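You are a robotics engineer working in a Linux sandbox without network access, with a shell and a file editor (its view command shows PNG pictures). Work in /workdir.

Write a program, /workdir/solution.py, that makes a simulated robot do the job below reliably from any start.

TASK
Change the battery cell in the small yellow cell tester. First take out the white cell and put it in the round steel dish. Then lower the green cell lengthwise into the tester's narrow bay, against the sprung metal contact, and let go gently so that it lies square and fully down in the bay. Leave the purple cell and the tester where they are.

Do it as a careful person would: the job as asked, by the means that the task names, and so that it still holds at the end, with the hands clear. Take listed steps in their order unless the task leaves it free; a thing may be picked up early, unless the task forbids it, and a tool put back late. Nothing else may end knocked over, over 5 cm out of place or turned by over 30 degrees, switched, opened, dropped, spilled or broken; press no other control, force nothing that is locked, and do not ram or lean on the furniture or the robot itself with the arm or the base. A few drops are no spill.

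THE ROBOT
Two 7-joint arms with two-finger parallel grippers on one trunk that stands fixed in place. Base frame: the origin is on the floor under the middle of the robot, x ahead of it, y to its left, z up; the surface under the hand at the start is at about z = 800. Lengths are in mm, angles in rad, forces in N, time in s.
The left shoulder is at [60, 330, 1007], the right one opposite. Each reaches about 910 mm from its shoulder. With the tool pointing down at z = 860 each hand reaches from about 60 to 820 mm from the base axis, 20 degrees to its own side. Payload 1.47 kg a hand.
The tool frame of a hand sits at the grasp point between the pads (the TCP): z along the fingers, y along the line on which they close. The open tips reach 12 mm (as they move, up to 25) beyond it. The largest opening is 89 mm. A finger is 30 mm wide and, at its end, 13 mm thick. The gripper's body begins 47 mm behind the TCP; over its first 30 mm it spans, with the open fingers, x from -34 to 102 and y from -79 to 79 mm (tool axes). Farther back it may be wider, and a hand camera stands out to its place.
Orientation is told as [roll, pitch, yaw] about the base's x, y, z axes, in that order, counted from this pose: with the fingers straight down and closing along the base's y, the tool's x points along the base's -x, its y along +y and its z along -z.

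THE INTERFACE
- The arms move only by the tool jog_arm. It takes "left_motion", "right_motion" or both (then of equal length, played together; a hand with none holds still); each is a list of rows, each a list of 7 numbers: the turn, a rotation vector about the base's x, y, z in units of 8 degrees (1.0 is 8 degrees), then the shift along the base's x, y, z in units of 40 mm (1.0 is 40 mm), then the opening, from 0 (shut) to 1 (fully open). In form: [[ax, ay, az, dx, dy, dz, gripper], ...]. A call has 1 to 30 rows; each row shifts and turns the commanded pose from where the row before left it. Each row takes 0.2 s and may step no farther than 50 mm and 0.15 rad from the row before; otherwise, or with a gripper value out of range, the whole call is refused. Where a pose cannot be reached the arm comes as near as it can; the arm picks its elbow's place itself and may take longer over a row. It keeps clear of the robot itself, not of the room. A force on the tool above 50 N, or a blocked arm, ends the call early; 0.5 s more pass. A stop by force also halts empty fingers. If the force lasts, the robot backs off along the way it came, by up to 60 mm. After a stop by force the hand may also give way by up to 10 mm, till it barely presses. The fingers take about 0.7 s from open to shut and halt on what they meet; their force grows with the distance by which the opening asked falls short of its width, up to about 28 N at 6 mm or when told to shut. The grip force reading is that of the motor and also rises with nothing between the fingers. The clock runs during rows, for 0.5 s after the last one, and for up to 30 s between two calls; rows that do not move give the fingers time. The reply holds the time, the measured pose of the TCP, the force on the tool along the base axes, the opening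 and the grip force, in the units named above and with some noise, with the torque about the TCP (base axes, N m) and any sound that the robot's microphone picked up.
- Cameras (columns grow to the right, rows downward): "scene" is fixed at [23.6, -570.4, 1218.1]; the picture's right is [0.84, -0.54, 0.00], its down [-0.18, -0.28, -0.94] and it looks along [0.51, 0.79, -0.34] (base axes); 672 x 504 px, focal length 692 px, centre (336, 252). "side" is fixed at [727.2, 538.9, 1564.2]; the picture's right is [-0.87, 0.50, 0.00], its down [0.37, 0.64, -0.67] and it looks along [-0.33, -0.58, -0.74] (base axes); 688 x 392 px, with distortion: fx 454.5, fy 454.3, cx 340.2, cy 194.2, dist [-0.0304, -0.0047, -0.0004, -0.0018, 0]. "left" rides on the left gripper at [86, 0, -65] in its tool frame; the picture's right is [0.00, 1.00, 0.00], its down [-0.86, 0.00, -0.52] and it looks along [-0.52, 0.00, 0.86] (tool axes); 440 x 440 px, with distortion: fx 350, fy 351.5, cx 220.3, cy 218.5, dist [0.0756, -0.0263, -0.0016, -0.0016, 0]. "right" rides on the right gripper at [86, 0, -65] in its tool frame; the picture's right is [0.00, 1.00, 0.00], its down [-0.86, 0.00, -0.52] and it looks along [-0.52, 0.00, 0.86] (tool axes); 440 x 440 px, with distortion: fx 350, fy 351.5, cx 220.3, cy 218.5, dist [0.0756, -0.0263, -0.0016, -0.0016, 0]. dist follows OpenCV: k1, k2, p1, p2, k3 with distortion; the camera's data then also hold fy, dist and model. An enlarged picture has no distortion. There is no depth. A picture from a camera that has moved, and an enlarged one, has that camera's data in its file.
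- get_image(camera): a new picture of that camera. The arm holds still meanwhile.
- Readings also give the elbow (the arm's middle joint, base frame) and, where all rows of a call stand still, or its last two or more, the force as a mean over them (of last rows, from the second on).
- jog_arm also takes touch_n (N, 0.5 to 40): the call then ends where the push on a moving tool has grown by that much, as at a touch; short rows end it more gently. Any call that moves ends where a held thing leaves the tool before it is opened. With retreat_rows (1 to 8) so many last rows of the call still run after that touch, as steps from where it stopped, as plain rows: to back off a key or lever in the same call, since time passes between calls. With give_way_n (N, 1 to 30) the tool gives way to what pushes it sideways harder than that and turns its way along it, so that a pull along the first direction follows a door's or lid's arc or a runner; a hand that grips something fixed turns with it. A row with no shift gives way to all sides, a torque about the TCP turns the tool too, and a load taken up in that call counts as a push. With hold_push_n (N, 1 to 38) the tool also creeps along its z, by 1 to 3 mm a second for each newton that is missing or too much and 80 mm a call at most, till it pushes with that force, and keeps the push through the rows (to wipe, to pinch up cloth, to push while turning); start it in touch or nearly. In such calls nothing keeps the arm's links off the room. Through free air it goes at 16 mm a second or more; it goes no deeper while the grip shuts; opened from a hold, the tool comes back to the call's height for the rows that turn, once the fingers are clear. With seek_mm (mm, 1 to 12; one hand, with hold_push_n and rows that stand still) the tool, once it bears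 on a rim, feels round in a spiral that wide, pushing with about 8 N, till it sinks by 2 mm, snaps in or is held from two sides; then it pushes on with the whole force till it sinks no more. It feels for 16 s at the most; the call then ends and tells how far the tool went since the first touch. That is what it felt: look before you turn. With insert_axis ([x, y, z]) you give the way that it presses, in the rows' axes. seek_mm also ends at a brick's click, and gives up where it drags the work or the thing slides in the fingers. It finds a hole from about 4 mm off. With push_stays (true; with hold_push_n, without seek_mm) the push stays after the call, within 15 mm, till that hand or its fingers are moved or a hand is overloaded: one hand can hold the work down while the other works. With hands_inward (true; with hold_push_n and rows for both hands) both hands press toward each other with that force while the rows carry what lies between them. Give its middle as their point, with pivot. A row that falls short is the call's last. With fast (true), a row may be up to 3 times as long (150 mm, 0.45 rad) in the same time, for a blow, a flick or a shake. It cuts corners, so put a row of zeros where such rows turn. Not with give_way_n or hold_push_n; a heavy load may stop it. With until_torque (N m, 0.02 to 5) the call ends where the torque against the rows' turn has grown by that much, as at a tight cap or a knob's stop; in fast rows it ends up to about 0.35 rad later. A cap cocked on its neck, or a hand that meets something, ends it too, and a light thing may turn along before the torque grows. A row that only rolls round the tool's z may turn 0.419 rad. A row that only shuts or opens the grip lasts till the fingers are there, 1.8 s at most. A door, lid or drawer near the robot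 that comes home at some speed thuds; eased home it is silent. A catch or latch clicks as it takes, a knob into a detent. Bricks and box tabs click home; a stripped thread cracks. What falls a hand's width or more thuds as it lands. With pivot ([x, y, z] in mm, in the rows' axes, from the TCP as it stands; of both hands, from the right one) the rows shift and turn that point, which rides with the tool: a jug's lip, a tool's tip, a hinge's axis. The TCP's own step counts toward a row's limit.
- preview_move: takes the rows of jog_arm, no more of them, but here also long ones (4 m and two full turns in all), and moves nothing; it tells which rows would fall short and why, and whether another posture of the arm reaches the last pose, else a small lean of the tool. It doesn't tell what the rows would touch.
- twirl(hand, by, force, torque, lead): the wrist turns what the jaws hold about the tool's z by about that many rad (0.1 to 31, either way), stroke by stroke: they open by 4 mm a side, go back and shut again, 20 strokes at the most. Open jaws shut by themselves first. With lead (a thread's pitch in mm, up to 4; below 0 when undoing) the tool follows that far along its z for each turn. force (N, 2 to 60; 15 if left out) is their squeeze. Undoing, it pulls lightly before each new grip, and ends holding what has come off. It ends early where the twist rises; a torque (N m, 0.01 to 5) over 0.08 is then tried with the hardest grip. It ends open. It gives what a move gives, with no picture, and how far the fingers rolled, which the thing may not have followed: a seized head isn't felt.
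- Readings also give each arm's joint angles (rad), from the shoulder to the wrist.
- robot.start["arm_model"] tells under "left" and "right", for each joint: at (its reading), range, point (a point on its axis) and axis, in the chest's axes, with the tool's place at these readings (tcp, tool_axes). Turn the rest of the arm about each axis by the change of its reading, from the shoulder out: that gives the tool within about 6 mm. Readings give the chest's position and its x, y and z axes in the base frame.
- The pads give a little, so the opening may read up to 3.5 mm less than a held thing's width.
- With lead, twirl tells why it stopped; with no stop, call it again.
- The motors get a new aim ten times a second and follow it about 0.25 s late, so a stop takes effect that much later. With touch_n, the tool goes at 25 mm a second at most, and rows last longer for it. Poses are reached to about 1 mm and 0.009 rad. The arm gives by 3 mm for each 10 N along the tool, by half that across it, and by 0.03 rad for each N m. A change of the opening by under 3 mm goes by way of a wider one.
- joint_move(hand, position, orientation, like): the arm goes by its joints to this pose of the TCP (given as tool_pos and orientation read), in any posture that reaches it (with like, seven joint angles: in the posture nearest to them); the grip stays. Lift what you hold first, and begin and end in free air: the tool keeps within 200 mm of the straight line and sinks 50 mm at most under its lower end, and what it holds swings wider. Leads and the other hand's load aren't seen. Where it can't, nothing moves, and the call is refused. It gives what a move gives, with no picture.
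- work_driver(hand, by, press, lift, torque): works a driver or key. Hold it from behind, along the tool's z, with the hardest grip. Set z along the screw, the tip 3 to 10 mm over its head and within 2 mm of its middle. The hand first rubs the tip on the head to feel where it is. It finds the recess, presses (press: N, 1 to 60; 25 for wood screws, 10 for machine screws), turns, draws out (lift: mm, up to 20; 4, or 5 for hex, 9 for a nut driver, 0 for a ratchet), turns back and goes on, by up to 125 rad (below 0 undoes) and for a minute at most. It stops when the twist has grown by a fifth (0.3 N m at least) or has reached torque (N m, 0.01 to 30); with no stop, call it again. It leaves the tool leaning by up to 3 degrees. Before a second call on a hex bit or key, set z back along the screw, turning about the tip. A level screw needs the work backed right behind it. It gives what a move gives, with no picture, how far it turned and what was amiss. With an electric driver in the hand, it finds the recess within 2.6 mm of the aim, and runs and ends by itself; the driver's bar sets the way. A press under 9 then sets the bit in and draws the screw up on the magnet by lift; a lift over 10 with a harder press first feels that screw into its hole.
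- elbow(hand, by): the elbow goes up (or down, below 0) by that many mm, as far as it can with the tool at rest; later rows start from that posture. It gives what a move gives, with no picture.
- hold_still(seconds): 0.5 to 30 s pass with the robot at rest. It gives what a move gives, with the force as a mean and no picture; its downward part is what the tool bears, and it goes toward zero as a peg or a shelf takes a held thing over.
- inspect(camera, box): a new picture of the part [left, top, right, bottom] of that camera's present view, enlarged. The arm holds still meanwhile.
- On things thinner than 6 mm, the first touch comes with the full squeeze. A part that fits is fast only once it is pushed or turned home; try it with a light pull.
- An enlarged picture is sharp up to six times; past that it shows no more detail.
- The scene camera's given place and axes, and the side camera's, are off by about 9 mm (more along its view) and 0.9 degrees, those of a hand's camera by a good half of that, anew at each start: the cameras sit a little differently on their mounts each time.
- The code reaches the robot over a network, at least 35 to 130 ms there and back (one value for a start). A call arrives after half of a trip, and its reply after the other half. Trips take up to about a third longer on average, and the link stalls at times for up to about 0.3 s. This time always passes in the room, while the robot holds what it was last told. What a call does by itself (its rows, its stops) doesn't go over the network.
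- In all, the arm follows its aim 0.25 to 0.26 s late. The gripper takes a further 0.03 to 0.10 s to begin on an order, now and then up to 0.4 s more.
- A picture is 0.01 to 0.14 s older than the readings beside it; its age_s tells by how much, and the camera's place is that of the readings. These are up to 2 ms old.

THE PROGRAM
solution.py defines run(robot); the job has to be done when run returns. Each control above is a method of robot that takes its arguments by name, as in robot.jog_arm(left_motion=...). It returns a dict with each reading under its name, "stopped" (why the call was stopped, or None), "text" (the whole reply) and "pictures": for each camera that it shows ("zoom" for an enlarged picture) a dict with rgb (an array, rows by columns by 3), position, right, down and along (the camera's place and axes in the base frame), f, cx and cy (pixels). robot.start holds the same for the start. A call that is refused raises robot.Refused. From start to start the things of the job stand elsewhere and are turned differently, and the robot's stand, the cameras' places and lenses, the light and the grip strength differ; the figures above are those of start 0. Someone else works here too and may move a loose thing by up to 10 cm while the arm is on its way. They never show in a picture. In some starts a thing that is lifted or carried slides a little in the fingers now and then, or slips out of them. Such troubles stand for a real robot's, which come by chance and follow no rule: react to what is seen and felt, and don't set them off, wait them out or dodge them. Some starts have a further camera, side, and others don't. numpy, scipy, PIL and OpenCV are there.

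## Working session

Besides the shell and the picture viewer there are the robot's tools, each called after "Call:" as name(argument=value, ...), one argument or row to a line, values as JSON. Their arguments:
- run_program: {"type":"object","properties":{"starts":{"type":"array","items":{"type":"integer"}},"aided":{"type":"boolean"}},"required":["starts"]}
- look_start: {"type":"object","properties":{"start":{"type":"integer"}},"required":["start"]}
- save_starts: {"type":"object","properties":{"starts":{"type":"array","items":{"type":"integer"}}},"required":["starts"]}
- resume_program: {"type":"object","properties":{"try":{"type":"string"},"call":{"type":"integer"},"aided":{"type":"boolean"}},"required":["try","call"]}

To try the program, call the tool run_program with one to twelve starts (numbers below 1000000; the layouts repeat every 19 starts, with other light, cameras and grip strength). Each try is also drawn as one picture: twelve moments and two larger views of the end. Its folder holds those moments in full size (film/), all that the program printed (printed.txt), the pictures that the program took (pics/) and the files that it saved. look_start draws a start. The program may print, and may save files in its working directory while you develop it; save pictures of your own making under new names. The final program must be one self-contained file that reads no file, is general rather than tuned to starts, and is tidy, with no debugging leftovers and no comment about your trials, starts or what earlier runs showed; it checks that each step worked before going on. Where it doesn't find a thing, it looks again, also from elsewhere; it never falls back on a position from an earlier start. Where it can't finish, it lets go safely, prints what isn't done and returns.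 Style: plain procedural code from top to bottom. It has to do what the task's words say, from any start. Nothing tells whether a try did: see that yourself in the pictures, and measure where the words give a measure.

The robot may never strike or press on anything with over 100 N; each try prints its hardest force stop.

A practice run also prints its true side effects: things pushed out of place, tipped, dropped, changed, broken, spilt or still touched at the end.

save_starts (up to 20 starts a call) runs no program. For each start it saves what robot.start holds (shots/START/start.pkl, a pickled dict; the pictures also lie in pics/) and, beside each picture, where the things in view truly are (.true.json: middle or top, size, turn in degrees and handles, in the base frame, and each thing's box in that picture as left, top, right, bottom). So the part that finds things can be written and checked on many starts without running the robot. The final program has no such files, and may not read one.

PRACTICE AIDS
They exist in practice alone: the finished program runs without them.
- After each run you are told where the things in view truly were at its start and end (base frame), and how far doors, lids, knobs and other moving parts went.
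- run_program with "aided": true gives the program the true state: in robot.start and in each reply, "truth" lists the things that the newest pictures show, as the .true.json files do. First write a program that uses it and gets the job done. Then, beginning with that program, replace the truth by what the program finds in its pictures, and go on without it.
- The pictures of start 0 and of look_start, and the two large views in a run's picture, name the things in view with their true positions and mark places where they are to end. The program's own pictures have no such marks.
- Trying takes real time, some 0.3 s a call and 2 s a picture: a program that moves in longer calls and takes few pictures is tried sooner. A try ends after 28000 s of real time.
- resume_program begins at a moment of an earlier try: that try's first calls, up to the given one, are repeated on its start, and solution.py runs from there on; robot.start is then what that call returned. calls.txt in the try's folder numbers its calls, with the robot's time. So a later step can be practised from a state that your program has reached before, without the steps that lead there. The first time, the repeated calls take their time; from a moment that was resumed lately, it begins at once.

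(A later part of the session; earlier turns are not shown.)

Call:
run_program(
  starts=[22,21,28],
  aided=true,
)

```text
start 22: the program ran to its end; ended at 636 s after 337 calls; force stops 0; side effects: none; picture: runs/017_start22/film.png
truly, at the start (base frame, mm): white battery cell middle [689.0, 171.0, 823.0], turned -90.0 degrees; dish top [482.0, -91.0, 814.0], turned -160.0 degrees; green battery cell middle [478.0, 102.0, 807.0], turned -37.0 degrees; tester bay top [669.0, 171.0, 816.0], turned -90.0 degrees; steel parts dish middle [482.0, -91.0, 821.0], turned -160.0 degrees; kitchen scale tare button middle [514.0, 385.0, 819.0], slid to -0.0 (shut 0.0, open 2.0); grey resin ball cup middle [620.0, 270.0, 806.0], turned -90.0 degrees; cell tester key middle [638.0, 142.0, 818.0], slid to -0.0 (shut 0.0, open 2.0); sprung contact middle [669.0, 195.0, 824.0], slid to -0.0 (shut 0.0, open 5.0); cell tester middle [660.0, 170.0, 814.0], turned -90.0 degrees; kitchen scale middle [600.0, 440.0, 809.0], turned -90.0 degrees; purple battery cell middle [659.0, 50.0, 807.0], turned -90.0 degrees; white resin ball cup middle [700.0, 280.0, 806.0], turned -90.0 degrees; lab beaker middle [710.0, -95.0, 847.0], turned -90.0 degrees
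truly, at the end (base frame, mm): white battery cell middle [484.0, -92.0, 821.0], turned -90.0 degrees; dish top [482.0, -91.0, 814.0], turned -160.0 degrees; green battery cell middle [671.0, 171.0, 823.0], turned -90.0 degrees; tester bay top [670.0, 172.0, 816.0], turned -90.0 degrees; steel parts dish middle [482.0, -91.0, 821.0], turned -160.0 degrees; cell tester key middle [639.0, 143.0, 818.0], slid to -0.0 (shut 0.0, open 2.0); purple battery cell middle [659.0, 50.0, 807.0], turned -90.0 degrees; cell tester middle [661.0, 171.0, 814.0], turned -90.0 degrees; sprung contact middle [670.0, 198.0, 824.0], slid to 2.4 (shut 0.0, open 5.0); lab beaker middle [710.0, -95.0, 847.0], turned -90.0 degrees; grey resin ball cup middle [620.0, 270.0, 806.0], turned -90.0 degrees; ultrasonic bath start key middle [818.0, 40.0, 867.0], slid to -0.0 (shut 0.0, open 2.0); white resin ball cup middle [700.0, 280.0, 806.0], turned -90.0 degrees; kitchen scale tare button middle [514.0, 385.0, 819.0], slid to -0.0 (shut 0.0, open 2.0)
truly, parts that move: kitchen scale tare button slides from 0 (shut) to 2 (open) mm: -0 at the start, -0 to -0 on the way, -0 at the end; cell tester key slides from 0 (shut) to 2 (open) mm: -0 at the start, -0 to -0 on the way, -0 at the end; sprung contact slides from 0 (shut) to 5 (open) mm: -0 at the start, -0 to 2.5 on the way, 2.4 at the end; ultrasonic bath start key slides from 0 (shut) to 2 (open) mm: -0 at the start, -0 to -0 on the way, -0 at the end; curing time dial turns from 0 (shut) to 180 (open) degrees: 0 at the start, 0 to 0 on the way, 0 at the end; curing box start key slides from 0 (shut) to 2 (open) mm: -0 at the start, -0 to -0 on the way, -0 at the end; curing box lid turns from 0 (shut) to 100 (open) degrees: -0 at the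 start, -0 to -0 on the way, -0 at the end; ultrasonic bath lid turns from 0 (shut) to 105 (open) degrees: 105 at the start, 105 to 105 on the way, 105 at the end
57 cal [669.2, 144.2, 816.0, -0.1] 10
150 DROP 2 [-32.  36. 103.] -> [-32.0, 36.0, 8.0] yaw -77.0 tilt 9
166 exam 25 green [636.1 179.4 823.1] ('match 0.98 level False err', '[-0.4 -0.5  0.7]', 'slope 0.2')
166 grasp (180, 12, 24) [639.4 167.9 846.1   0.    0.  283.5]
191 grip ('[12.5  0.  21.7]', np.False_) 13.9
204 aside [556. 182.]
245 DROP 3 [-46.  33.  70.] -> [-81.0, 9.0, -9.0] yaw 55.0 tilt 17
264 grasp (0, 0, 22) [588.1 152.7 830.1   0.    0.  234.8]
288 DROP 4 [0 0 0] -> [1.0, 30.0, 15.0] yaw -90.0 tilt 25
302 seat None [0.7 5.5 7.9] [669.2 144.3 816.   -0.1]
318 exam 42 green [672.5 174.5 823.1] ('match 1.00 level False err', '[-0.3  0.6 -0.2]', 'slope -22.9')
318 grasp (180, 12, 24) [669.6 163.6 846.1   0.    0.  269.8]
340 grip ('[12.3 -0.  15.5]', np.False_) 14.0
353 aside [556. 188.]
396 DROP 0 [ 0 42 90] -> [3.0, 34.0, 16.0] yaw -91.0 tilt 37
408 seat None [2.8 8.4 8.9] [669.1 144.4 816.   -0.1]
423 exam 53 green [676.3 176.6 823.1] ('match 0.83 level False err', '[ 0.4  0.5 -0.1]', 'slope -23.9')
423 grasp (180, 12, 24) [672.2 166.5 846.1   0.    0.  269.3]
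449 grip ('[12.3 -0.  14.7]', np.False_) 13.3
462 aside [555. 188.]
501 DROP 1 [ -9.  32. 100.] -> [6.0, 13.0, 11.0] yaw 13.0 tilt 45
513 seat None [  5.2 -12.7   3.9] [669.9 144.5 816.    0.2]
532 exam 64 green [677.  155.7 823.1] ('match 0.89 level False err', '[-0.5 -0.2 -0.1]', 'slope -0.0')
532 grasp (180, 24, 24) [697.8 162.4 846.1   0.    0.   13.3]
552 grip ('[24.4 -0.  19.1]', np.False_) 14.1
565 aside [559. 188.]
608 inhand [ 0.2  0.  23.5] true [-0.5 -0.3 23.6] ref [-0.3 -0.3]
615 stop move_green_to_bay/lower_into_bay/lower_into_bay short [ 0.8 -0.1  4.9] w 13.5 
631 seat [[0.7, -0.1, 0.4], [0.8, -0.2, -0.3]] [ 1.   0.3 -0.1] [669.9 145.5 816.   -0.1]
Done: the white cell is in the dish and the green cell is seated in the bay.
636 end 73

start 21: the program ran to its end; ended at 214 s after 120 calls; force stops 0; side effects: none; picture: runs/017_start21/film.png
truly, at the start (base frame, mm): white battery cell middle [739.0, 222.0, 823.0], turned -90.0 degrees; dish top [408.0, 56.0, 814.0], turned -56.0 degrees; green battery cell middle [627.0, 162.0, 807.0], turned 16.0 degrees; tester bay top [719.0, 222.0, 816.0], turned -90.0 degrees; kitchen scale tare button middle [564.0, 435.0, 819.0], slid to -0.0 (shut 0.0, open 2.0); kitchen scale middle [650.0, 490.0, 809.0], turned -90.0 degrees; steel parts dish middle [408.0, 56.0, 821.0], turned -56.0 degrees; grey resin ball cup middle [670.0, 320.0, 806.0], turned -90.0 degrees; right rear paddle middle [575.0, 697.0, 830.0], slid to -0.0 (shut 0.0, open 1.0); sprung contact middle [719.0, 245.0, 824.0], slid to -0.0 (shut 0.0, open 5.0); white resin ball cup middle [750.0, 330.0, 806.0], turned -90.0 degrees; cell tester key middle [688.0, 192.0, 818.0], slid to -0.0 (shut 0.0, open 2.0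); cell tester middle [710.0, 220.0, 814.0], turned -90.0 degrees; gamepad back shell middle [575.0, 737.0, 821.0], turned -90.0 degrees; lab beaker middle [760.0, -45.0, 847.0], turned -90.0 degrees; curing time dial middle [822.0, 365.0, 826.0], turned to 0.0 degrees (shut 0.0, open 180.0)
truly, at the end (base frame, mm): white battery cell middle [409.0, 56.0, 821.0], turned -90.0 degrees; dish top [408.0, 56.0, 814.0], turned -55.0 degrees; green battery cell middle [702.0, 221.0, 826.0], turned 49.0 degrees; tester bay top [719.0, 222.0, 816.0], turned -90.0 degrees; steel parts dish middle [408.0, 56.0, 821.0], turned -55.0 degrees; purple battery cell middle [709.0, 100.0, 807.0], turned -90.0 degrees; cell tester key middle [688.0, 192.0, 818.0], slid to -0.0 (shut 0.0, open 2.0); lab beaker middle [760.0, -45.0, 847.0], turned -90.0 degrees; cell tester middle [710.0, 220.0, 814.0], turned -90.0 degrees; sprung contact middle [719.0, 245.0, 824.0], slid to -0.0 (shut 0.0, open 5.0); grey resin ball cup middle [670.0, 320.0, 806.0], turned -90.0 degrees
truly, parts that move: kitchen scale tare button slides from 0 (shut) to 2 (open) mm: -0 at the start, -0 to -0 on the way, -0 at the end; right rear paddle slides from 0 (shut) to 1 (open) mm: -0 at the start, -0 to -0 on the way, -0 at the end; sprung contact slides from 0 (shut) to 5 (open) mm: -0 at the start, -0 to -0 on the way, -0 at the end; cell tester key slides from 0 (shut) to 2 (open) mm: -0 at the start, -0 to -0 on the way, -0 at the end; curing time dial turns from 0 (shut) to 180 (open) degrees: 0 at the start, 0 to 0 on the way, 0 at the end; curing box start key slides from 0 (shut) to 2 (open) mm: -0 at the start, -0 to -0 on the way, -0 at the end; ultrasonic bath start key slides from 0 (shut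) to 2 (open) mm: -0 at the start, -0 to -0 on the way, -0 at the end; curing box lid turns from 0 (shut) to 100 (open) degrees: -0 at the start, -0 to -0 on the way, -0 at the end
62 cal [719.2, 194.4, 816.0, -0.0] 10
156 DROP 1 [-7. 32. 95.] -> [-17.0, 27.0, 10.0] yaw 49.0 tilt 128
Not done: seat the green cell in the tester's bay (the tester couldn't be measured).
214 end 37

start 28: the program ran to its end; ended at 217 s after 117 calls; force stops 0; side effects: cell on the floor; cell was dropped, not set down; picture: runs/017_start28/film.png
truly, at the start (base frame, mm): white battery cell middle [689.0, 121.0, 823.0], turned -90.0 degrees; dish top [439.0, -63.0, 814.0], turned -162.0 degrees; green battery cell middle [581.0, 37.0, 807.0], turned 152.0 degrees; tester bay top [669.0, 121.0, 816.0], turned -90.0 degrees; kitchen scale tare button middle [514.0, 335.0, 819.0], slid to -0.0 (shut 0.0, open 2.0); steel parts dish middle [439.0, -63.0, 821.0], turned -162.0 degrees; grey resin ball cup middle [620.0, 220.0, 806.0], turned -90.0 degrees; kitchen scale middle [600.0, 390.0, 809.0], turned -90.0 degrees; sprung contact middle [669.0, 145.0, 824.0], slid to -0.0 (shut 0.0, open 5.0); cell tester key middle [638.0, 92.0, 818.0], slid to -0.0 (shut 0.0, open 2.0); cell tester middle [660.0, 120.0, 814.0], turned -90.0 degrees; white resin ball cup middle [700.0, 230.0, 806.0], turned -90.0 degrees; purple battery cell middle [659.0, 0.0, 807.0], turned -90.0 degrees; curing time dial middle [772.0, 265.0, 826.0], turned to 0.0 degrees (shut 0.0, open 180.0); lab beaker middle [710.0, -145.0, 847.0], turned -90.0 degrees
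truly, at the end (base frame, mm): white battery cell middle [440.0, -62.0, 821.0], turned -90.0 degrees; dish top [439.0, -63.0, 814.0], turned -162.0 degrees; green battery cell middle [171.0, 299.0, 7.0], turned -95.0 degrees; tester bay top [669.0, 121.0, 816.0], turned -90.0 degrees; steel parts dish middle [439.0, -63.0, 821.0], turned -162.0 degrees; cell tester key middle [638.0, 92.0, 818.0], slid to -0.0 (shut 0.0, open 2.0); purple battery cell middle [659.0, 0.0, 807.0], turned -90.0 degrees; sprung contact middle [669.0, 145.0, 824.0], slid to -0.0 (shut 0.0, open 5.0); cell tester middle [660.0, 120.0, 814.0], turned -90.0 degrees; grey resin ball cup middle [620.0, 220.0, 806.0], turned -90.0 degrees; lab beaker middle [710.0, -145.0, 847.0], turned -90.0 degrees; kitchen scale tare button middle [514.0, 335.0, 819.0], slid to -0.0 (shut 0.0, open 2.0); white resin ball cup middle [700.0, 230.0, 806.0], turned -90.0 degrees; ultrasonic bath start key middle [818.0, -10.0, 867.0], slid to -0.0 (shut 0.0, open 2.0); curing time dial middle [772.0, 265.0, 826.0], turned to 0.0 degrees (shut 0.0, open 180.0)
truly, parts that move: kitchen scale tare button slides from 0 (shut) to 2 (open) mm: -0 at the start, -0 to -0 on the way, -0 at the end; sprung contact slides from 0 (shut) to 5 (open) mm: -0 at the start, -0 to -0 on the way, -0 at the end; cell tester key slides from 0 (shut) to 2 (open) mm: -0 at the start, -0 to -0 on the way, -0 at the end; curing time dial turns from 0 (shut) to 180 (open) degrees: 0 at the start, 0 to 0 on the way, 0 at the end; ultrasonic bath start key slides from 0 (shut) to 2 (open) mm: -0 at the start, -0 to -0 on the way, -0 at the end; curing box start key slides from 0 (shut) to 2 (open) mm: -0 at the start, -0 to -0 on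 the way, -0 at the end; curing box lid turns from 0 (shut) to 100 (open) degrees: -0 at the start, -0 to -0 on the way, -0 at the end; ultrasonic bath lid turns from 0 (shut) to 105 (open) degrees: 105 at the start, 105 to 105 on the way, 105 at the end
58 cal [669.2, 94.3, 816.0, 0.0] 10
160 DROP 3 [-43.  -2.  78.] -> [-501.0, 172.0, -786.0] yaw -90.0 tilt 85
Not done: seat the green cell in the tester's bay (the green cell wasn't found).
217 end 38
```

```bash
cd /workdir && cat mk.sh && cat src/a_head.py && cat src/b_see.py
```

```text
#!/bin/bash
# mk.sh [extra files]: build solution.py from the parts
cd /workdir && cat src/a_head.py src/b_see.py src/c_move.py src/d_task.py "$@" > solution.py && python -m py_compile solution.py && wc -l solution.py
"""Change the cell in the yellow tester, with the left arm and its hand camera.

Lengths are in mm and angles in degrees. A pose of the hand is [x, y, z, roll, pitch, yaw].
"""
from types import SimpleNamespace

import cv2
import numpy as np
from scipy.ndimage import map_coordinates
from scipy.optimize import least_squares
from scipy.spatial import cKDTree
from scipy.spatial.transform import Rotation

UP = np.array([0.0, 0.0, 1.0])
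RAISE = np.array([0.0, 0.0, 1.0, 0.0, 0.0, 0.0])
ATTEMPTS = 10

# The left arm and its hand.
SHOULDER = np.array([60.0, 330.0, 1007.0])
WRIST_BACK, WRIST_ASIDE, ARM_REACH = 247.0, 76.0, 640.0
ELBOW_OUT_JOINTS = [0.6, 0.2, -0.1, 1.5, 0.0, 1.6, -2.4]
LEAST_YAW = -15.0
RIGHT_HAND_REST = np.array([330.0, -380.0, 1100.0])
TOOL_AT_ZERO = np.diag([-1.0, 1.0, -1.0])
CAMERA_PLACE = np.array([86.5, 0.0, -65.5])
CAMERA_AXES = np.array([[0, 1, 0], [-0.856, 0, -0.517], [-0.517, 0, 0.856]])
PICTURE = 440
FULL_OPENING = 89.0
FINGER_HALF_WIDTH, FINGER_THICKNESS, FINGERTIP = 15.0, 13.0, 25.3
# A held cell's axis lies this far beyond the TCP; with less than the least depth the tips land on the bay's rails.
GRIP_DEPTH, LEAST_DEPTH = 23.0, 22.3

# Grasps, best first: turn against the cell, offset of the cell along the tool's x, opening.
GRASPS = [(turn + back, offset, opening)
          for turn, offset, opening in [(0, 0, 30), (0, 0, 22), (0, 12, 24), (0, -12, 24), (0, 24, 24), (0, -24, 24),
                                        (90, 0, 62), (90, 10, 62), (90, -10, 62)]
          for back in (0, 180)]
# Views of the tester for calibrating the camera: yaw, tilt, distance, and how far to its side the camera aims.
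CALIBRATION_VIEWS = [(10, 0, 280, 0), (10, -25, 170, 0), (10, -18, 170, 50), (90, 0, 170, 55), (90, 0, 170, -55),
                     (90, 40, 170, 0), (170, 30, 170, 50), (170, 30, 170, -50)]

# The bench, heights of the TCP above it, and a grid of places to look at for a thing that isn't in view.
BENCH = 800.0
CARRY_HEIGHT, FREE_HEIGHT = 88.0, 150.0
SEARCH_GRID = [(540, 50), (420, -60), (440, 210), (620, -70), (620, 280), (330, 80), (720, 130)]

# The cells. Stations run along the axis toward the + end; a part is (colour weights, from, to).
CELL_RADIUS, CELL_HALF = 7.05, 25.2
LABEL_START, LABEL_END, BAND_END = -24.2, 14.7, 23.1
GREEN = SimpleNamespace(name="green", parts=[((-1, 1, 0), LABEL_START, LABEL_END), ((-0.3, 0, 1), LABEL_END, BAND_END)])
WHITE = SimpleNamespace(name="white", parts=[((-0.5, 0, 1), -23.9, 23.9)])

# The tester: across the bay, along it from the fixed + contact, and above the deck.
DECK = 16.0
CASE_MIDDLE, CASE_HALF = np.array([-9.2, 25.7, 0.0]), np.array([37.5, 45.0])
DISPLAY_MIDDLE, DISPLAY_SIZE = np.array([-31.2, 40.6, 1.75]), np.array([16.15, 44.15, 0.0])
DISPLAY_CORNERS = np.array([[-1, -1, 0], [-1, 1, 0], [1, 1, 0], [1, -1, 0]]) * DISPLAY_SIZE / 2
DISPLAY_COLOUR = np.array([1.0, 1.08, 1.01])
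CONTACTS = np.array([(u, v, 0.0) for u in range(-10, 11, 2) for v in (-3, 0, 48, 52, 56, 60, 62)])
SEAT = np.array([0.0, CELL_HALF, CELL_RADIUS])
BAY_VIEW = np.array([0.0, 42.0, 0.0])
# The way of the + nub into the bay: gap to the fixed contact, height, and slope of the cell.
NUB_APPROACH = [(3.5, 25, 18), (3.5, 10, 18), (0.3, 10, 18)]
NUB_SWING = [(0, 10, 16), (-0.4, 9.8, 14), (-0.8, 9.5, 12), (-0.8, 9.3, 10), (-0.6, 9.1, 8), (0, 9, 6),
             (0.4, 8.8, 4), (0.6, 8.6, 2), (0.6, 8.5, 0)]
NUB_DOWN = [(0.6, 2, 0)]

# The dish, above the bench.
DISH_RADIUS, DISH_RIM, DISH_FLOOR, DISH_FLOOR_RADIUS = 73.5, 42.0, 14.0, 55.0


# ---------------------------------------------------------------- geometry

def heading(yaw):
    return np.array([np.cos(np.radians(yaw)), np.sin(np.radians(yaw)), 0.0])


def bearing(vector):
    return np.degrees(np.arctan2(vector[1], vector[0]))


def tool_axes(angles):
    return Rotation.from_euler("xyz", angles, degrees=True).as_matrix() @ TOOL_AT_ZERO


def tester_axes(tester):
    """A tester pose is the foot of its fixed contact and its turn; these are its axes as rows."""
    return np.array([heading(tester[3]), heading(tester[3] + 90), UP])


def from_tester(tester, points):
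    return tester[:3] + points @ tester_axes(tester)


def to_tester(tester, points):
    return (points - tester[:3]) @ tester_axes(tester).T


def mounted(view, mount):
    """The view with its camera placed by a correction of the mount: a shift and a turn."""
    view = SimpleNamespace(**vars(view))
    view.origin = view.place + view.axes @ (CAMERA_PLACE + mount[:3])
    view.rows = CAMERA_AXES @ (view.axes @ Rotation.from_rotvec(mount[3:]).as_matrix()).T
    return view


def project(view, points):
    seen = (points - view.origin) @ view.rows.T
    return view.centre + view.f * seen[..., :2] / np.maximum(seen[..., 2:], 1.0)


def on_plane(view, pixels, height):
    flat = (pixels - view.centre) / view.f
    rays = np.concatenate([flat, np.ones_like(flat[..., :1])], axis=-1) @ view.rows
    return view.origin + rays * (height - view.origin[2]) / np.minimum(rays[..., 2:], -0.05)


def in_picture(pixels):
    return (pixels.min(axis=-1) > 3) & (pixels.max(axis=-1) < PICTURE - 4)


def level_grid(middle, half, step):
    ticks = np.arange(-half, half + step / 2, step)
    x, y = np.meshgrid(ticks, ticks)
    return middle + np.dstack([x, y, 0 * x])


def cell_surface(middle, axis, front, stations, angles):
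    """Points on a cell's side at these stations and angles round from the direction `front`."""
    ring = np.cos(angles)[..., None] * front + np.sin(angles)[..., None] * np.cross(axis, front)
    return middle + stations[..., None] * axis + CELL_RADIUS * ring


# ---------------------------------------------------------------- reading pictures

def colours_at(view, points):
    """Red, green and blue that the picture shows at a grid of points."""
    pixels = project(view, points).astype(np.float32)
    return np.moveaxis(cv2.remap(view.rgb, pixels, None, cv2.INTER_LINEAR, borderMode=cv2.BORDER_REPLICATE), 2, 0)


def edge_offsets(image, pixels, normals, reach):
    """Along each outward normal: where the image falls most steeply, and how steeply."""
    steps = np.arange(-reach, reach + 0.1, 0.25)
    probes = pixels[:, None] + steps[:, None] * normals[:, None]
    values = map_coordinates(image, [probes[..., 1], probes[..., 0]], order=1, mode="nearest")
    fall = -np.gradient(values, 0.25, axis=1)
    strength = fall.max(axis=1)
    near = np.abs(steps - steps[fall.argmax(axis=1), None]) < 2.5
    weights = np.clip(fall - 0.4 * strength[:, None], 0, None) * near + 1e-9
    return weights @ steps / weights.sum(axis=1), strength


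def morph(image, operation, pixels):
    size = 2 * int(pixels / 2) + 1
    return cv2.morphologyEx(image.astype(np.uint8), operation, cv2.getStructuringElement(cv2.MORPH_ELLIPSE, (size, size)))


def blobs(mask, least):
    """Pixel lists of the mask's connected parts, largest first."""
    _, labels, stats, _ = cv2.connectedComponentsWithStats(mask.astype(np.uint8), connectivity=4)
    order = 1 + np.argsort(-stats[1:, cv2.CC_STAT_AREA])
    return [np.argwhere(labels == k)[:, ::-1] for k in order if stats[k, cv2.CC_STAT_AREA] >= least]


def footprint(view, pixels, height):
    """Middle, length, width and direction of the rectangle that pixels cover on a level plane."""
    outline = on_plane(view, cv2.convexHull(pixels.astype(np.int32))[:, 0].astype(float), height)
    middle, (length, width), angle = cv2.minAreaRect(outline[:, :2].astype(np.float32))
    if length < width:
        length, width, angle = width, length, angle + 90
    return np.r_[middle, height], length, width, angle


def spot_case(bot, view):
    """Middle of the tester's yellow case, or None."""
    red, green, blue = np.moveaxis(view.rgb, 2, 0)
    yellow = (blue < 0.58 * green) & (green > 0.55 * red) & (green < 1.02 * red) & (blue < 0.5 * red) & (red > 60)
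    for pixels in blobs(morph(morph(yellow, cv2.MORPH_OPEN, 3), cv2.MORPH_CLOSE, 7), 300):
        middle, length, width, _ = footprint(view, pixels, bot.bench + DECK)
        if 55 < length < 140 and 30 < width < 120:
            return middle
    return None


def sharpen_corners(image, corners, reach):
    """Corners of a bright quadrangle from lines fitted to its edges, and how far the edges scatter."""
    lines, scatter = [], 0.0
    for start, end in zip(np.roll(corners, 1, axis=0), corners):
        normal = np.array([end[1] - start[1], start[0] - end[0]]) / np.linalg.norm(end - start)
        normal *= np.sign(normal @ (start - corners.mean(axis=0)))
        pixels = np.linspace(start, end, 40)[4:-4]
        offsets, _ = edge_offsets(image, pixels, np.tile(normal, (len(pixels), 1)), reach)
        pixels = pixels + offsets[:, None] * normal
        dx, dy, x, y = cv2.fitLine(pixels.astype(np.float32), cv2.DIST_WELSCH, 0.5, 0.01, 0.01).ravel()
        lines.append([-dy, dx, dy * x - dx * y])
        scatter = max(scatter, np.percentile(np.abs((pixels - [x, y]) @ [-dy, dx]), 70))
    crossings = np.cross(lines, np.roll(lines, -1, axis=0))
    return crossings[:, :2] / crossings[:, 2:], scatter


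def spot_display(bot, view):
    """The tester's display: its corner pixels, its colour and the tester pose that they give; or None."""
    case = spot_case(bot, view)
    if case is None:
        return None
    height = bot.bench + DECK + DISPLAY_MIDDLE[2]
    red, green, blue = np.moveaxis(view.rgb, 2, 0)
    for level in (110, 150, 80, 190, 55):
        for pixels in blobs((green > 0.9 * red) & (blue > 0.62 * green) & (green > level), 500):
            middle, length, width, angle = footprint(view, pixels, height)
            if not (36 < length < 54 and 12.5 < width < 20 and 10 < np.linalg.norm(middle - case) < 42):
                continue
            turn = angle + (90 if heading(angle + 90) @ (case - middle) > 0 else -90)
            outline = DISPLAY_CORNERS * [width / DISPLAY_SIZE[0], length / DISPLAY_SIZE[1], 0]
            corners = project(view, from_tester(np.r_[middle, turn], outline))
            for reach in (4, 2.5):
                corners, scatter = sharpen_corners(green, corners, reach)
            if scatter < 0.35 and in_picture(corners).all():
                places = on_plane(view, corners, height)
                turn = bearing(places[1] + places[2] - places[0] - places[3]) - 90
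                tester = np.r_[from_tester(np.r_[places.mean(axis=0), turn], -DISPLAY_MIDDLE), turn]
                colour = np.median(view.rgb[pixels[:, 1], pixels[:, 0]], axis=0)
                return SimpleNamespace(view=view, corners=corners, colour=colour, tester=tester)
    return None


def spot_dish(bot, view):
    """Middle of the dish's floor, found as a grey disc with bench round its rim; or None."""
    middle = on_plane(view, view.centre, bot.bench + DISH_RIM)
    grid = level_grid(middle, int(0.9 * np.linalg.norm(view.origin - middle)), 1.0)
    red, _, blue = colours_at(view, grid) + 1
    grey = np.clip((blue / red - bot.bench_tint[1] - 0.07) / 0.05, -1, 1)
    grey *= in_picture(project(view, grid)) & (red > 45)
    radius = np.linalg.norm(level_grid(np.zeros(3), 85, 1.0), axis=2) - DISH_RADIUS
    inside, rim, outside = (
        cv2.filter2D(grey, -1, zone / zone.sum(), borderType=cv2.BORDER_CONSTANT)
        for zone in (radius < 0, np.abs(radius + 4) < 4, np.abs(radius - 6) < 4))
    best = np.unravel_index(np.argmax(inside + rim - 2 * outside), grey.shape)
    if min(inside[best], rim[best]) < 0.35 or outside[best] > -0.25:
        return None
    return np.r_[grid[best][:2], bot.bench + DISH_FLOOR]


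def dish_holds_cell(view, dish):
    """Whether a cell's black print shows on the smooth floor of the dish."""
    step = 0.4
    middle = dish + 12 * UP
    grid = level_grid(middle, 60, step)
    light = colours_at(view, grid).mean(axis=0)
    marks = morph(light, cv2.MORPH_BLACKHAT, 3 / step) > 0.15 * light + 6
    inside = np.linalg.norm(grid - middle, axis=2) < DISH_FLOOR_RADIUS - 5
    return (marks & inside).sum() * step ** 2 > 8


def cell_outline(view, middle, axis, first, last):
    """Pixels on the outline of a cell's side between two stations, and their outward normals."""
    front = view.origin - middle
    front = front - (front @ axis) * axis
    limit = np.arccos(min(0.5, CELL_RADIUS / np.linalg.norm(front)))
    front = front / np.linalg.norm(front)
    arc = np.linspace(-0.75, 0.75, 15) * limit
    run = np.arange(first + 1.5, last - 1.0, 1.5)
    stations = np.r_[np.full(len(arc), first), np.full(len(arc), last), run, run]
    angles = np.r_[arc, arc, np.full(len(run), -limit), np.full(len(run), limit)]
    on_arc = np.arange(len(angles)) < 2 * len(arc)
    outline, onward, inward = project(view, cell_surface(
        middle, axis, front,
        np.array([stations, stations + 0.1 * ~on_arc, np.where(on_arc, (first + last) / 2, stations)]),
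        np.array([angles, angles + 0.01 * on_arc, angles * on_arc])))
    normals = (onward - outline)[:, ::-1] * [1, -1] / np.linalg.norm(onward - outline, axis=1, keepdims=True)
    return outline, normals * np.sign((normals * (outline - inward)).sum(axis=1, keepdims=True))


def fit_cell(views, kind, middle, axis, slack, reaches=(3.0, 1.5, 0.8)):
    """Fit a cell to its edges in the views; slack is how far its height may differ from the guess."""
    side = np.cross(UP, axis)
    swing = np.array([side, np.cross(axis, side)]) / np.linalg.norm(side)
    parts = [(view, view.rgb @ np.float32(colour), first, last) for view in views for colour, first, last in kind.parts]
    scale = views[0].f / np.linalg.norm(views[0].origin - middle)

    def pose(x):
        turned = axis + x[3:] @ swing / CELL_HALF
        return middle + x[:3], turned / np.linalg.norm(turned)

    def misses(x, edges, normals, clear):
        pixels = np.vstack([cell_outline(view, *pose(x), first, last)[0] for view, _, first, last in parts])
        return np.r_[((pixels - edges) * normals).sum(axis=1)[clear] / scale, 0.3 * x[[2, 4]] / slack]

    x = np.zeros(5)
    for reach in reaches:
        found = []
        for view, image, first, last in parts:
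            pixels, normals = cell_outline(view, *pose(x), first, last)
            offsets, strength = edge_offsets(image, pixels, normals, max(3.0, reach * scale))
            found.append((pixels + offsets[:, None] * normals, normals, (strength > 4) & in_picture(pixels)))
        edges, normals, clear = map(np.concatenate, zip(*found))
        fit = least_squares(misses, x, args=(edges, normals, clear), loss="soft_l1", f_scale=reach / 10, max_nfev=12)
        x = fit.x
    cell = SimpleNamespace(match=(np.abs(fit.fun[:-2]) < 0.2 + 0.6 / scale).sum() / len(clear))
    cell.middle, cell.axis = pose(x)
    return cell


def is_green(red, green, blue):
    return (green - red > 0.12 * (green + red) + 4) & (green > 1.12 * blue)


def over_tester(bot, places):
    return (np.abs(to_tester(bot.tester, places) - CASE_MIDDLE)[..., :2] < CASE_HALF).all(axis=-1)


def resting_height(bot, place):
    """Height of the axis of a cell that lies level at this place."""
    if over_tester(bot, place):
        return bot.bench + DECK + CELL_RADIUS
    if np.linalg.norm((place - bot.dish)[:2]) < DISH_FLOOR_RADIUS:
        return bot.bench + DISH_FLOOR + CELL_RADIUS
    return bot.bench + CELL_RADIUS


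def label_masks(view, kind):
    red, green, blue = np.moveaxis(view.rgb, 2, 0)
    if kind is GREEN:
        return [is_green(red, green, blue)]
    pale = (blue > 0.86 * red) & (blue < 1.15 * red) & (np.abs(green - red) < 0.045 * red + 1)
    return [pale & (green > level) for level in (75, 120, 170)]


def on_pale_thing(bot, view, pixels):
    """Whether a patch is the tester's display or a part of the dish."""
    display = to_tester(bot.tester, footprint(view, pixels, bot.bench + DECK)[0]) - DISPLAY_MIDDLE
    dish = footprint(view, pixels, bot.bench + DISH_RIM)[0] - bot.dish
    return np.hypot(*display[:2]) < 4 or np.hypot(*dish[:2]) < DISH_RADIUS + 2


def spot_cells(bot, view, kind, near):
    """Rough middles and axes of the patches that could be this cell's label, nearest first."""
    _, first, last = kind.parts[0]
    on_deck = bot.bench + DECK + CELL_RADIUS
    scale = view.f / np.linalg.norm(view.origin - on_plane(view, view.centre, on_deck))
    guesses = []
    for mask in label_masks(view, kind):
        for pixels in blobs(morph(morph(mask, cv2.MORPH_CLOSE, 4 * scale), cv2.MORPH_OPEN, 4.5 * scale), 90 * scale ** 2):
            height = resting_height(bot, footprint(view, pixels, on_deck)[0])
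            middle, length, width, angle = footprint(view, pixels, height)
            axis = heading(angle)
            overhang = CELL_RADIUS * (middle - view.origin) @ axis / (view.origin[2] - height)
            if not (0.6 < length / (last - first + abs(overhang)) < 1.35 and 8 < width < 26):
                continue
            if not in_picture(pixels).all() or kind is WHITE and on_pale_thing(bot, view, pixels):
                continue
            middle = middle - axis * overhang / 2
            if kind is GREEN and silver_at(view, middle, -axis) > silver_at(view, middle, axis):
                axis = -axis
            middle = middle - axis * (first + last) / 2
            if all(np.linalg.norm(middle - other) > 10 for other, _ in guesses):
                guesses.append((middle, axis))
    return sorted(guesses, key=lambda guess: np.linalg.norm(guess[0] - near))


def silver_at(view, label_middle, way):
    """How much the picture looks like a green cell's silver + band just beyond this end of its label."""
    stations, angles = np.meshgrid(np.linspace(21, 26.5, 6), np.linspace(-0.9, 0.9, 9))
    red, _, blue = colours_at(view, cell_surface(label_middle, way, UP, stations, angles))
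    return np.percentile(blue - 0.6 * red, 65)


def label_ends(view, depth):
    """Stations at which the label of a held green cell seems to end, were its axis at this depth; or None."""
    stations, angles = np.meshgrid(np.arange(-42, 30, 0.1), np.linspace(-0.45, 0.45, 9))
    surface = cell_surface(view.place + depth * view.axes[:, 2], view.axes[:, 0], -view.axes[:, 2], stations, angles)
    red, green, blue = colours_at(view, surface)
    label = np.flatnonzero(is_green(red, green, blue).mean(axis=0) > 0.5)
    if len(label) < 100 or label[0] < 15 or label[-1] > stations.shape[1] - 16:
        return None
    rise = np.gradient((green - red).mean(axis=0))
    ends = []
    for index, sign in ((label[0], 1), (label[-1], -1)):
        near = slice(index - 12, index + 13)
        weights = np.clip(sign * rise[near] - 0.4 * (sign * rise[near]).max(), 1e-9, None)
        ends.append(weights @ stations[0, near] / weights.sum())
    return np.array(ends)


def clutter(bot, view, middle, half):
    """Points of the bench round a place that the view doesn't show as bare wood."""
    grid = level_grid(np.r_[middle[:2], bot.bench], half, 1.5)
    red, green, blue = colours_at(view, grid) + 1
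    taken = (green / red > bot.bench_tint[0] + 0.08) | (blue / red > bot.bench_tint[1] + 0.12) | (red < 0.28 * np.median(red))
    taken = morph(taken, cv2.MORPH_OPEN, 3).astype(bool) | ~in_picture(project(view, grid))
    return grid[taken | over_tester(bot, grid) | (np.linalg.norm((grid - bot.dish)[..., :2], axis=2) < DISH_RADIUS + 14)]
```

```bash
cd /workdir && cat src/c_move.py
```

```text
# ---------------------------------------------------------------- moving the hand

def note_reading(bot, reply):
    bot.measured = np.r_[reply["left_tool_pos"], np.degrees(reply["left_orientation"])]
    bot.measured[5] = bot.pose[5] + (bot.measured[5] - bot.pose[5] + 180) % 360 - 180
    bot.width = reply["left_gripper_width"]


def holding(bot):
    return bot.opening == 0 and bot.width > 8


def facing(yaw, tilt=0.0):
    """Angles of the hand, with the yaw in the range that the wrist covers; a tilt below 0 lowers the camera's side."""
    return np.array([0.0, tilt, (yaw - LEAST_YAW) % 360 + LEAST_YAW])


def aim(point, target, angles, may_tilt=True):
    """Pose that puts a point of the tool on a target; it leans toward the shoulder where the reach demands it."""
    inward = heading(bearing(SHOULDER - target))
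    bend = np.array([-heading(angles[2] + 90) @ inward, may_tilt * heading(angles[2]) @ inward, 0])
    for lean in range(40):
        axes = tool_axes(angles + lean * bend)
        place = target - axes @ point
        wrist = (place - SHOULDER) @ axes - [0, 0, WRIST_BACK]
        if np.hypot(np.hypot(*wrist[:2]) - WRIST_ASIDE, wrist[2]) < ARM_REACH:
            break
    return np.r_[place, angles + lean * bend]


def follow(bot, poses, step=30.0, rest=2, **options):
    """Take the hand through poses in steps of this length; whether it got to the last one."""
    path = [bot.pose]
    for pose in poses:
        change = pose - path[-1]
        count = np.ceil(max(1, np.linalg.norm(change[:3]) / step, np.linalg.norm(change[3:]) / 7.5))
        path.extend(np.linspace(path[-1], pose, int(count) + 1)[1:])
    path.extend(path[-1:] * rest)
    for first in range(1, len(path), 30):
        rows = []
        for pose in path[first:first + 30]:
            turn = Rotation.from_matrix(tool_axes(pose[3:]) @ tool_axes(bot.pose[3:]).T).as_rotvec(degrees=True)
            rows.append(np.r_[turn / 8, (pose - bot.pose)[:3] / 40, bot.opening / FULL_OPENING].round(6).tolist())
            bot.pose = pose
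        reply = bot.robot.jog_arm(left_motion=rows, **options)
        note_reading(bot, reply)
        miss = bot.measured - bot.pose
        if reply["stopped"] or np.linalg.norm(miss) > 6:
            bot.pose = bot.measured
            if reply["stopped"] and not options and "left the tool" not in reply["stopped"]:
                raise RuntimeError("the arm met an obstacle")
            return False
    if rest and np.linalg.norm(reply["left_ft_force"]) < 1.5:
        # The robot's own aim isn't reported: keep the reckoning of it close to the readings.
        bot.pose = bot.pose + miss * [0.3, 0.3, 0.3, 0.2, 0.2, 0.2]
    return True


def set_opening(bot, opening):
    bot.opening = opening
    follow(bot, [bot.pose], rest=3)


def trim(bot, pose):
    """Nudge the hand, which moves in steps of about 1 mm, until it reads close to a pose."""
    for _ in range(8):
        miss = (pose - bot.measured)[:3]
        if np.hypot(*miss[:2]) <= 1.0 and abs(miss[2]) <= 0.4:
            return
        follow(bot, [bot.pose + np.r_[0.5 * miss, 0, 0, 0]], rest=0)


def glide(bot, pose, step, **options):
    """Go straight to a pose, leaning on the way where the reach demands it."""
    change = pose - bot.pose
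    count = 1 + int(max(np.linalg.norm(change[:3]) / 90, np.linalg.norm(change[3:]) / 22))
    way = np.linspace(bot.pose, pose, count + 1)[1:]
    return follow(bot, [aim(np.zeros(3), between[:3], between[3:]) for between in way], step, **options)


def no_lower(pose, height):
    return pose + RAISE * max(0.0, height - pose[2])


def rise(bot, clearance):
    """Go straight up to this height above the bench, if the hand is lower."""
    if bot.pose[2] < bot.bench + clearance - 5:
        glide(bot, no_lower(bot.pose, bot.bench + clearance), 10 if holding(bot) else 20)


def travel(bot, pose):
    """Go to a pose over the things on the bench and feel the way down; an empty hand opens fully on the way."""
    far = np.hypot(*(pose - bot.pose)[:2]) > 60 or abs(pose[5] - bot.pose[5]) > 30
    rise(bot, FREE_HEIGHT if far and not holding(bot) else CARRY_HEIGHT - 10)
    loaded = holding(bot)
    bot.opening = 0 if loaded else FULL_OPENING
    above = no_lower(pose, bot.bench + (CARRY_HEIGHT if loaded else FREE_HEIGHT))
    if far and not glide(bot, above, 20 if loaded else 30):
        return False
    if far and above[2] == pose[2] or glide(bot, pose, 10, touch_n=4):
        return True
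    glide(bot, bot.pose + 15 * RAISE, 10)
    return False


def lower(bot, pose, slow):
    """Feel the way down to a pose, slowly over the last stretch; whether it got there without a touch."""
    return (follow(bot, [pose + slow * RAISE], step=4, rest=0, touch_n=2.5)
            and follow(bot, [pose], step=1.5, touch_n=2.5))


def release(bot):
    set_opening(bot, bot.width + 9)
    follow(bot, [bot.pose + 30 * RAISE], step=8)


def get_ready(bot):
    """Take the right hand out of the way, and the left arm into a posture in which the wrist can turn all round."""
    way = RIGHT_HAND_REST - bot.robot.start["right_tool_pos"]
    count = int(np.linalg.norm(way) / 30) + 1
    bot.robot.jog_arm(right_motion=[[0, 0, 0, *(way / count / 40).tolist(), 1]] * count)
    for x, y in SEARCH_GRID:
        bot.pose = viewpoint(np.array([x, y, bot.bench]), 10, 12, 380)
        try:
            reply = bot.robot.joint_move(hand="left", position=bot.pose[:3].tolist(),
                                         orientation=np.radians(bot.pose[3:]).tolist(), like=ELBOW_OUT_JOINTS)
        except bot.robot.Refused:
            continue
        note_reading(bot, reply)
        bot.pose = bot.measured
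        return
    note_reading(bot, bot.robot.start)
    bot.pose = bot.measured


# ---------------------------------------------------------------- looking

def viewpoint(target, yaw, tilt, distance):
    """Pose from which the camera has a target in the middle of its picture."""
    return aim(CAMERA_PLACE + distance * CAMERA_AXES[2], target, facing(yaw, tilt))


def look(bot, target, half):
    """A view, free of distortion and colour cast, of what lies within `half` of a target."""
    lens = bot.robot.start["pictures"]["left"]
    view = mounted(SimpleNamespace(place=bot.measured[:3], axes=tool_axes(bot.measured[3:]), f=lens["f"],
                                   centre=np.array([lens["cx"], lens["cy"]])), bot.mount)
    size = int(min(PICTURE, 2 * half * view.f / np.linalg.norm(target - view.origin)))
    left, top = np.clip(project(view, target) - size / 2, 0, PICTURE - size).astype(int).tolist()
    picture = bot.robot.inspect(camera="left", box=[left, top, left + size, top + size])["pictures"]["zoom"]
    view.f, view.centre = picture["f"], np.array([picture["cx"], picture["cy"]])
    balanced = np.minimum(picture["rgb"] / bot.white, 255 / bot.white.max())
    view.rgb = cv2.GaussianBlur(balanced.astype(np.float32), (0, 0), 0.8)
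    return view


def look_at(bot, target, yaw, tilt, distance, half):
    travel(bot, viewpoint(target, yaw, tilt, distance))
    return look(bot, target, half)


def search_plan(bot, near):
    """Places and yaws for wide views: where a thing was last, then all over the bench, each from two sides."""
    places = [np.array([x, y, bot.bench]) for x, y in SEARCH_GRID]
    places.sort(key=lambda place: np.linalg.norm(place - near))
    last = np.r_[near[:2], bot.bench]
    return [(last, 10), (last, 90)] + [(place, yaw) for yaw in (10, 90) for place in places]


def find_tester(bot):
    """Look round for the tester and note roughly how it lies; the wide view that showed it."""
    for place, yaw in search_plan(bot, bot.tester[:3]):
        overview = look_at(bot, place, yaw, 12, 380, 380)
        case = spot_case(bot, overview)
        display = None if case is None else spot_display(bot, look_at(bot, case, yaw, 0, 280, 100))
        if display:
            bot.tester = display.tester
            return overview
    raise RuntimeError("the tester wasn't found")


def corner_misses(unknowns, displays):
    corners = from_tester(unknowns[6:], DISPLAY_MIDDLE + DISPLAY_CORNERS)
    return np.ravel([project(mounted(display.view, unknowns[:6]), corners) - display.corners for display in displays])


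def calibrate(bot):
    """Find the tester and, from views of its display, the camera's mount, the bench's height and the colour cast."""
    for _ in range(3):
        overview = find_tester(bot)
        displays = []
        for yaw, tilt, distance, aside in CALIBRATION_VIEWS:
            case = from_tester(bot.tester, CASE_MIDDLE)
            travel(bot, viewpoint(case + aside * heading(yaw + 90), yaw, tilt, distance))
            display = spot_display(bot, look(bot, case, 62))
            if display:
                displays.append(display)
                bot.tester = display.tester
        if len(displays) < 5:
            continue
        fit = least_squares(corner_misses, np.r_[bot.mount, bot.tester], args=(displays,), x_scale="jac")
        if np.sqrt(np.mean(fit.fun ** 2)) < 1.5:
            bot.mount, bot.tester, bot.bench = fit.x[:6], fit.x[6:], fit.x[8] - DECK
            bot.white = np.median([display.colour / display.colour[0] for display in displays], axis=0) / DISPLAY_COLOUR
            colours = overview.rgb.reshape(-1, 3) / bot.white + 1
            bot.bench_tint = np.median(colours[:, 1:] / colours[:, :1], axis=0)
            return
    raise RuntimeError("the views of the tester don't agree")


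def measure_tester(bot):
    """Measure the tester's pose afresh from above its bay, and look round for it if it has gone; the view of it."""
    for _ in range(3):
        for tilt in (0, 10, -8):
            display = spot_display(bot, look_at(bot, from_tester(bot.tester, BAY_VIEW), bot.tester[3] + 90, tilt, 165, 62))
            if display:
                moved = np.linalg.norm((display.tester - bot.tester)[:2])
                bot.tester = display.tester
                if moved < 8:
                    return display.view
        find_tester(bot)
    raise RuntimeError("the tester couldn't be measured")


def find_dish(bot):
    for place, yaw in search_plan(bot, bot.dish):
        dish = spot_dish(bot, look_at(bot, place, yaw, 12, 380, 380))
        dish = None if dish is None else spot_dish(bot, look_at(bot, dish, 90, 10, 240, 240))
        if dish is not None:
            bot.dish = dish
            return
    raise RuntimeError("the dish wasn't found")


def measure_dish(bot, yaw, tilt, distance):
    """Measure the dish's place afresh from above it, and look round for it if it has gone; the view of it."""
    for _ in range(4):
        view = look_at(bot, bot.dish, yaw, tilt, distance, 105)
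        dish = spot_dish(bot, view)
        if dish is None:
            find_dish(bot)
            continue
        moved, bot.dish = np.linalg.norm(dish - bot.dish), dish
        if moved < 8:
            return view
    raise RuntimeError("the dish couldn't be measured")


def examine(bot, kind, middle, axis):
    """Measure a cell from close by, from above and along its axis; None if it isn't there."""
    yaw = bearing(-axis) if kind is GREEN else (bearing(axis) - LEAST_YAW) % 180 + LEAST_YAW
    above = look_at(bot, middle, yaw, 25, 167, 66)
    guesses = spot_cells(bot, above, kind, middle)
    if not guesses:
        return None
    cell = fit_cell([above], kind, *guesses[0], 0.02)
    if kind is WHITE and cell.axis @ heading(yaw) > 0:
        cell.axis = -cell.axis
    along = look_at(bot, cell.middle, bearing(-cell.axis), 0, 167, 62)
    cell = fit_cell([above, along], kind, cell.middle, cell.axis, 10, (6, 3, 1.5, 0.8))
    height = cell.middle[2] - resting_height(bot, cell.middle)
    if cell.match < 0.5 or height < -3:
        return None
    level = abs(height) < 1.5 and abs(cell.axis[2]) < 0.06
    if level:
        cell = fit_cell([along], kind, cell.middle - height * UP, heading(bearing(cell.axis)), 0.02, (1.5, 0.8))
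    cell.level, cell.view = level, above
    return cell


def find_cell(bot, kind):
    """Look for a cell, first where it was last seen or held, and measure it."""
    near = bot.last_place[kind.name]
    for place, yaw in search_plan(bot, near):
        overview = look_at(bot, place, yaw, 12, 310, 310)
        for middle, axis in spot_cells(bot, overview, kind, near)[:3]:
            cell = examine(bot, kind, middle, axis)
            if cell:
                bot.last_place[kind.name], bot.overview = cell.middle, overview
                return cell
    raise RuntimeError(f"the {kind.name} cell wasn't found")


def label_in_hand(bot, depth):
    return label_ends(look(bot, bot.measured[:3] + tool_axes(bot.measured[3:]) @ [-4, 0, depth - CELL_RADIUS], 40), depth)


def place_in_hand(bot, grip):
    """The held cell's middle in the tool's axes, from how its label has moved since the grasp; or None."""
    ends = label_in_hand(bot, grip.middle[2]) if holding(bot) else None
    if ends is None:
        return None
    camera = CAMERA_PLACE + bot.mount[:3]
    nearer = np.ptp(grip.ends) / np.ptp(ends)
    seen = camera + nearer * ([ends[1], 0, grip.middle[2] - CELL_RADIUS] - camera)
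    return np.array([grip.middle[0] + seen[0] - grip.ends[1], 0, seen[2] + CELL_RADIUS])
```

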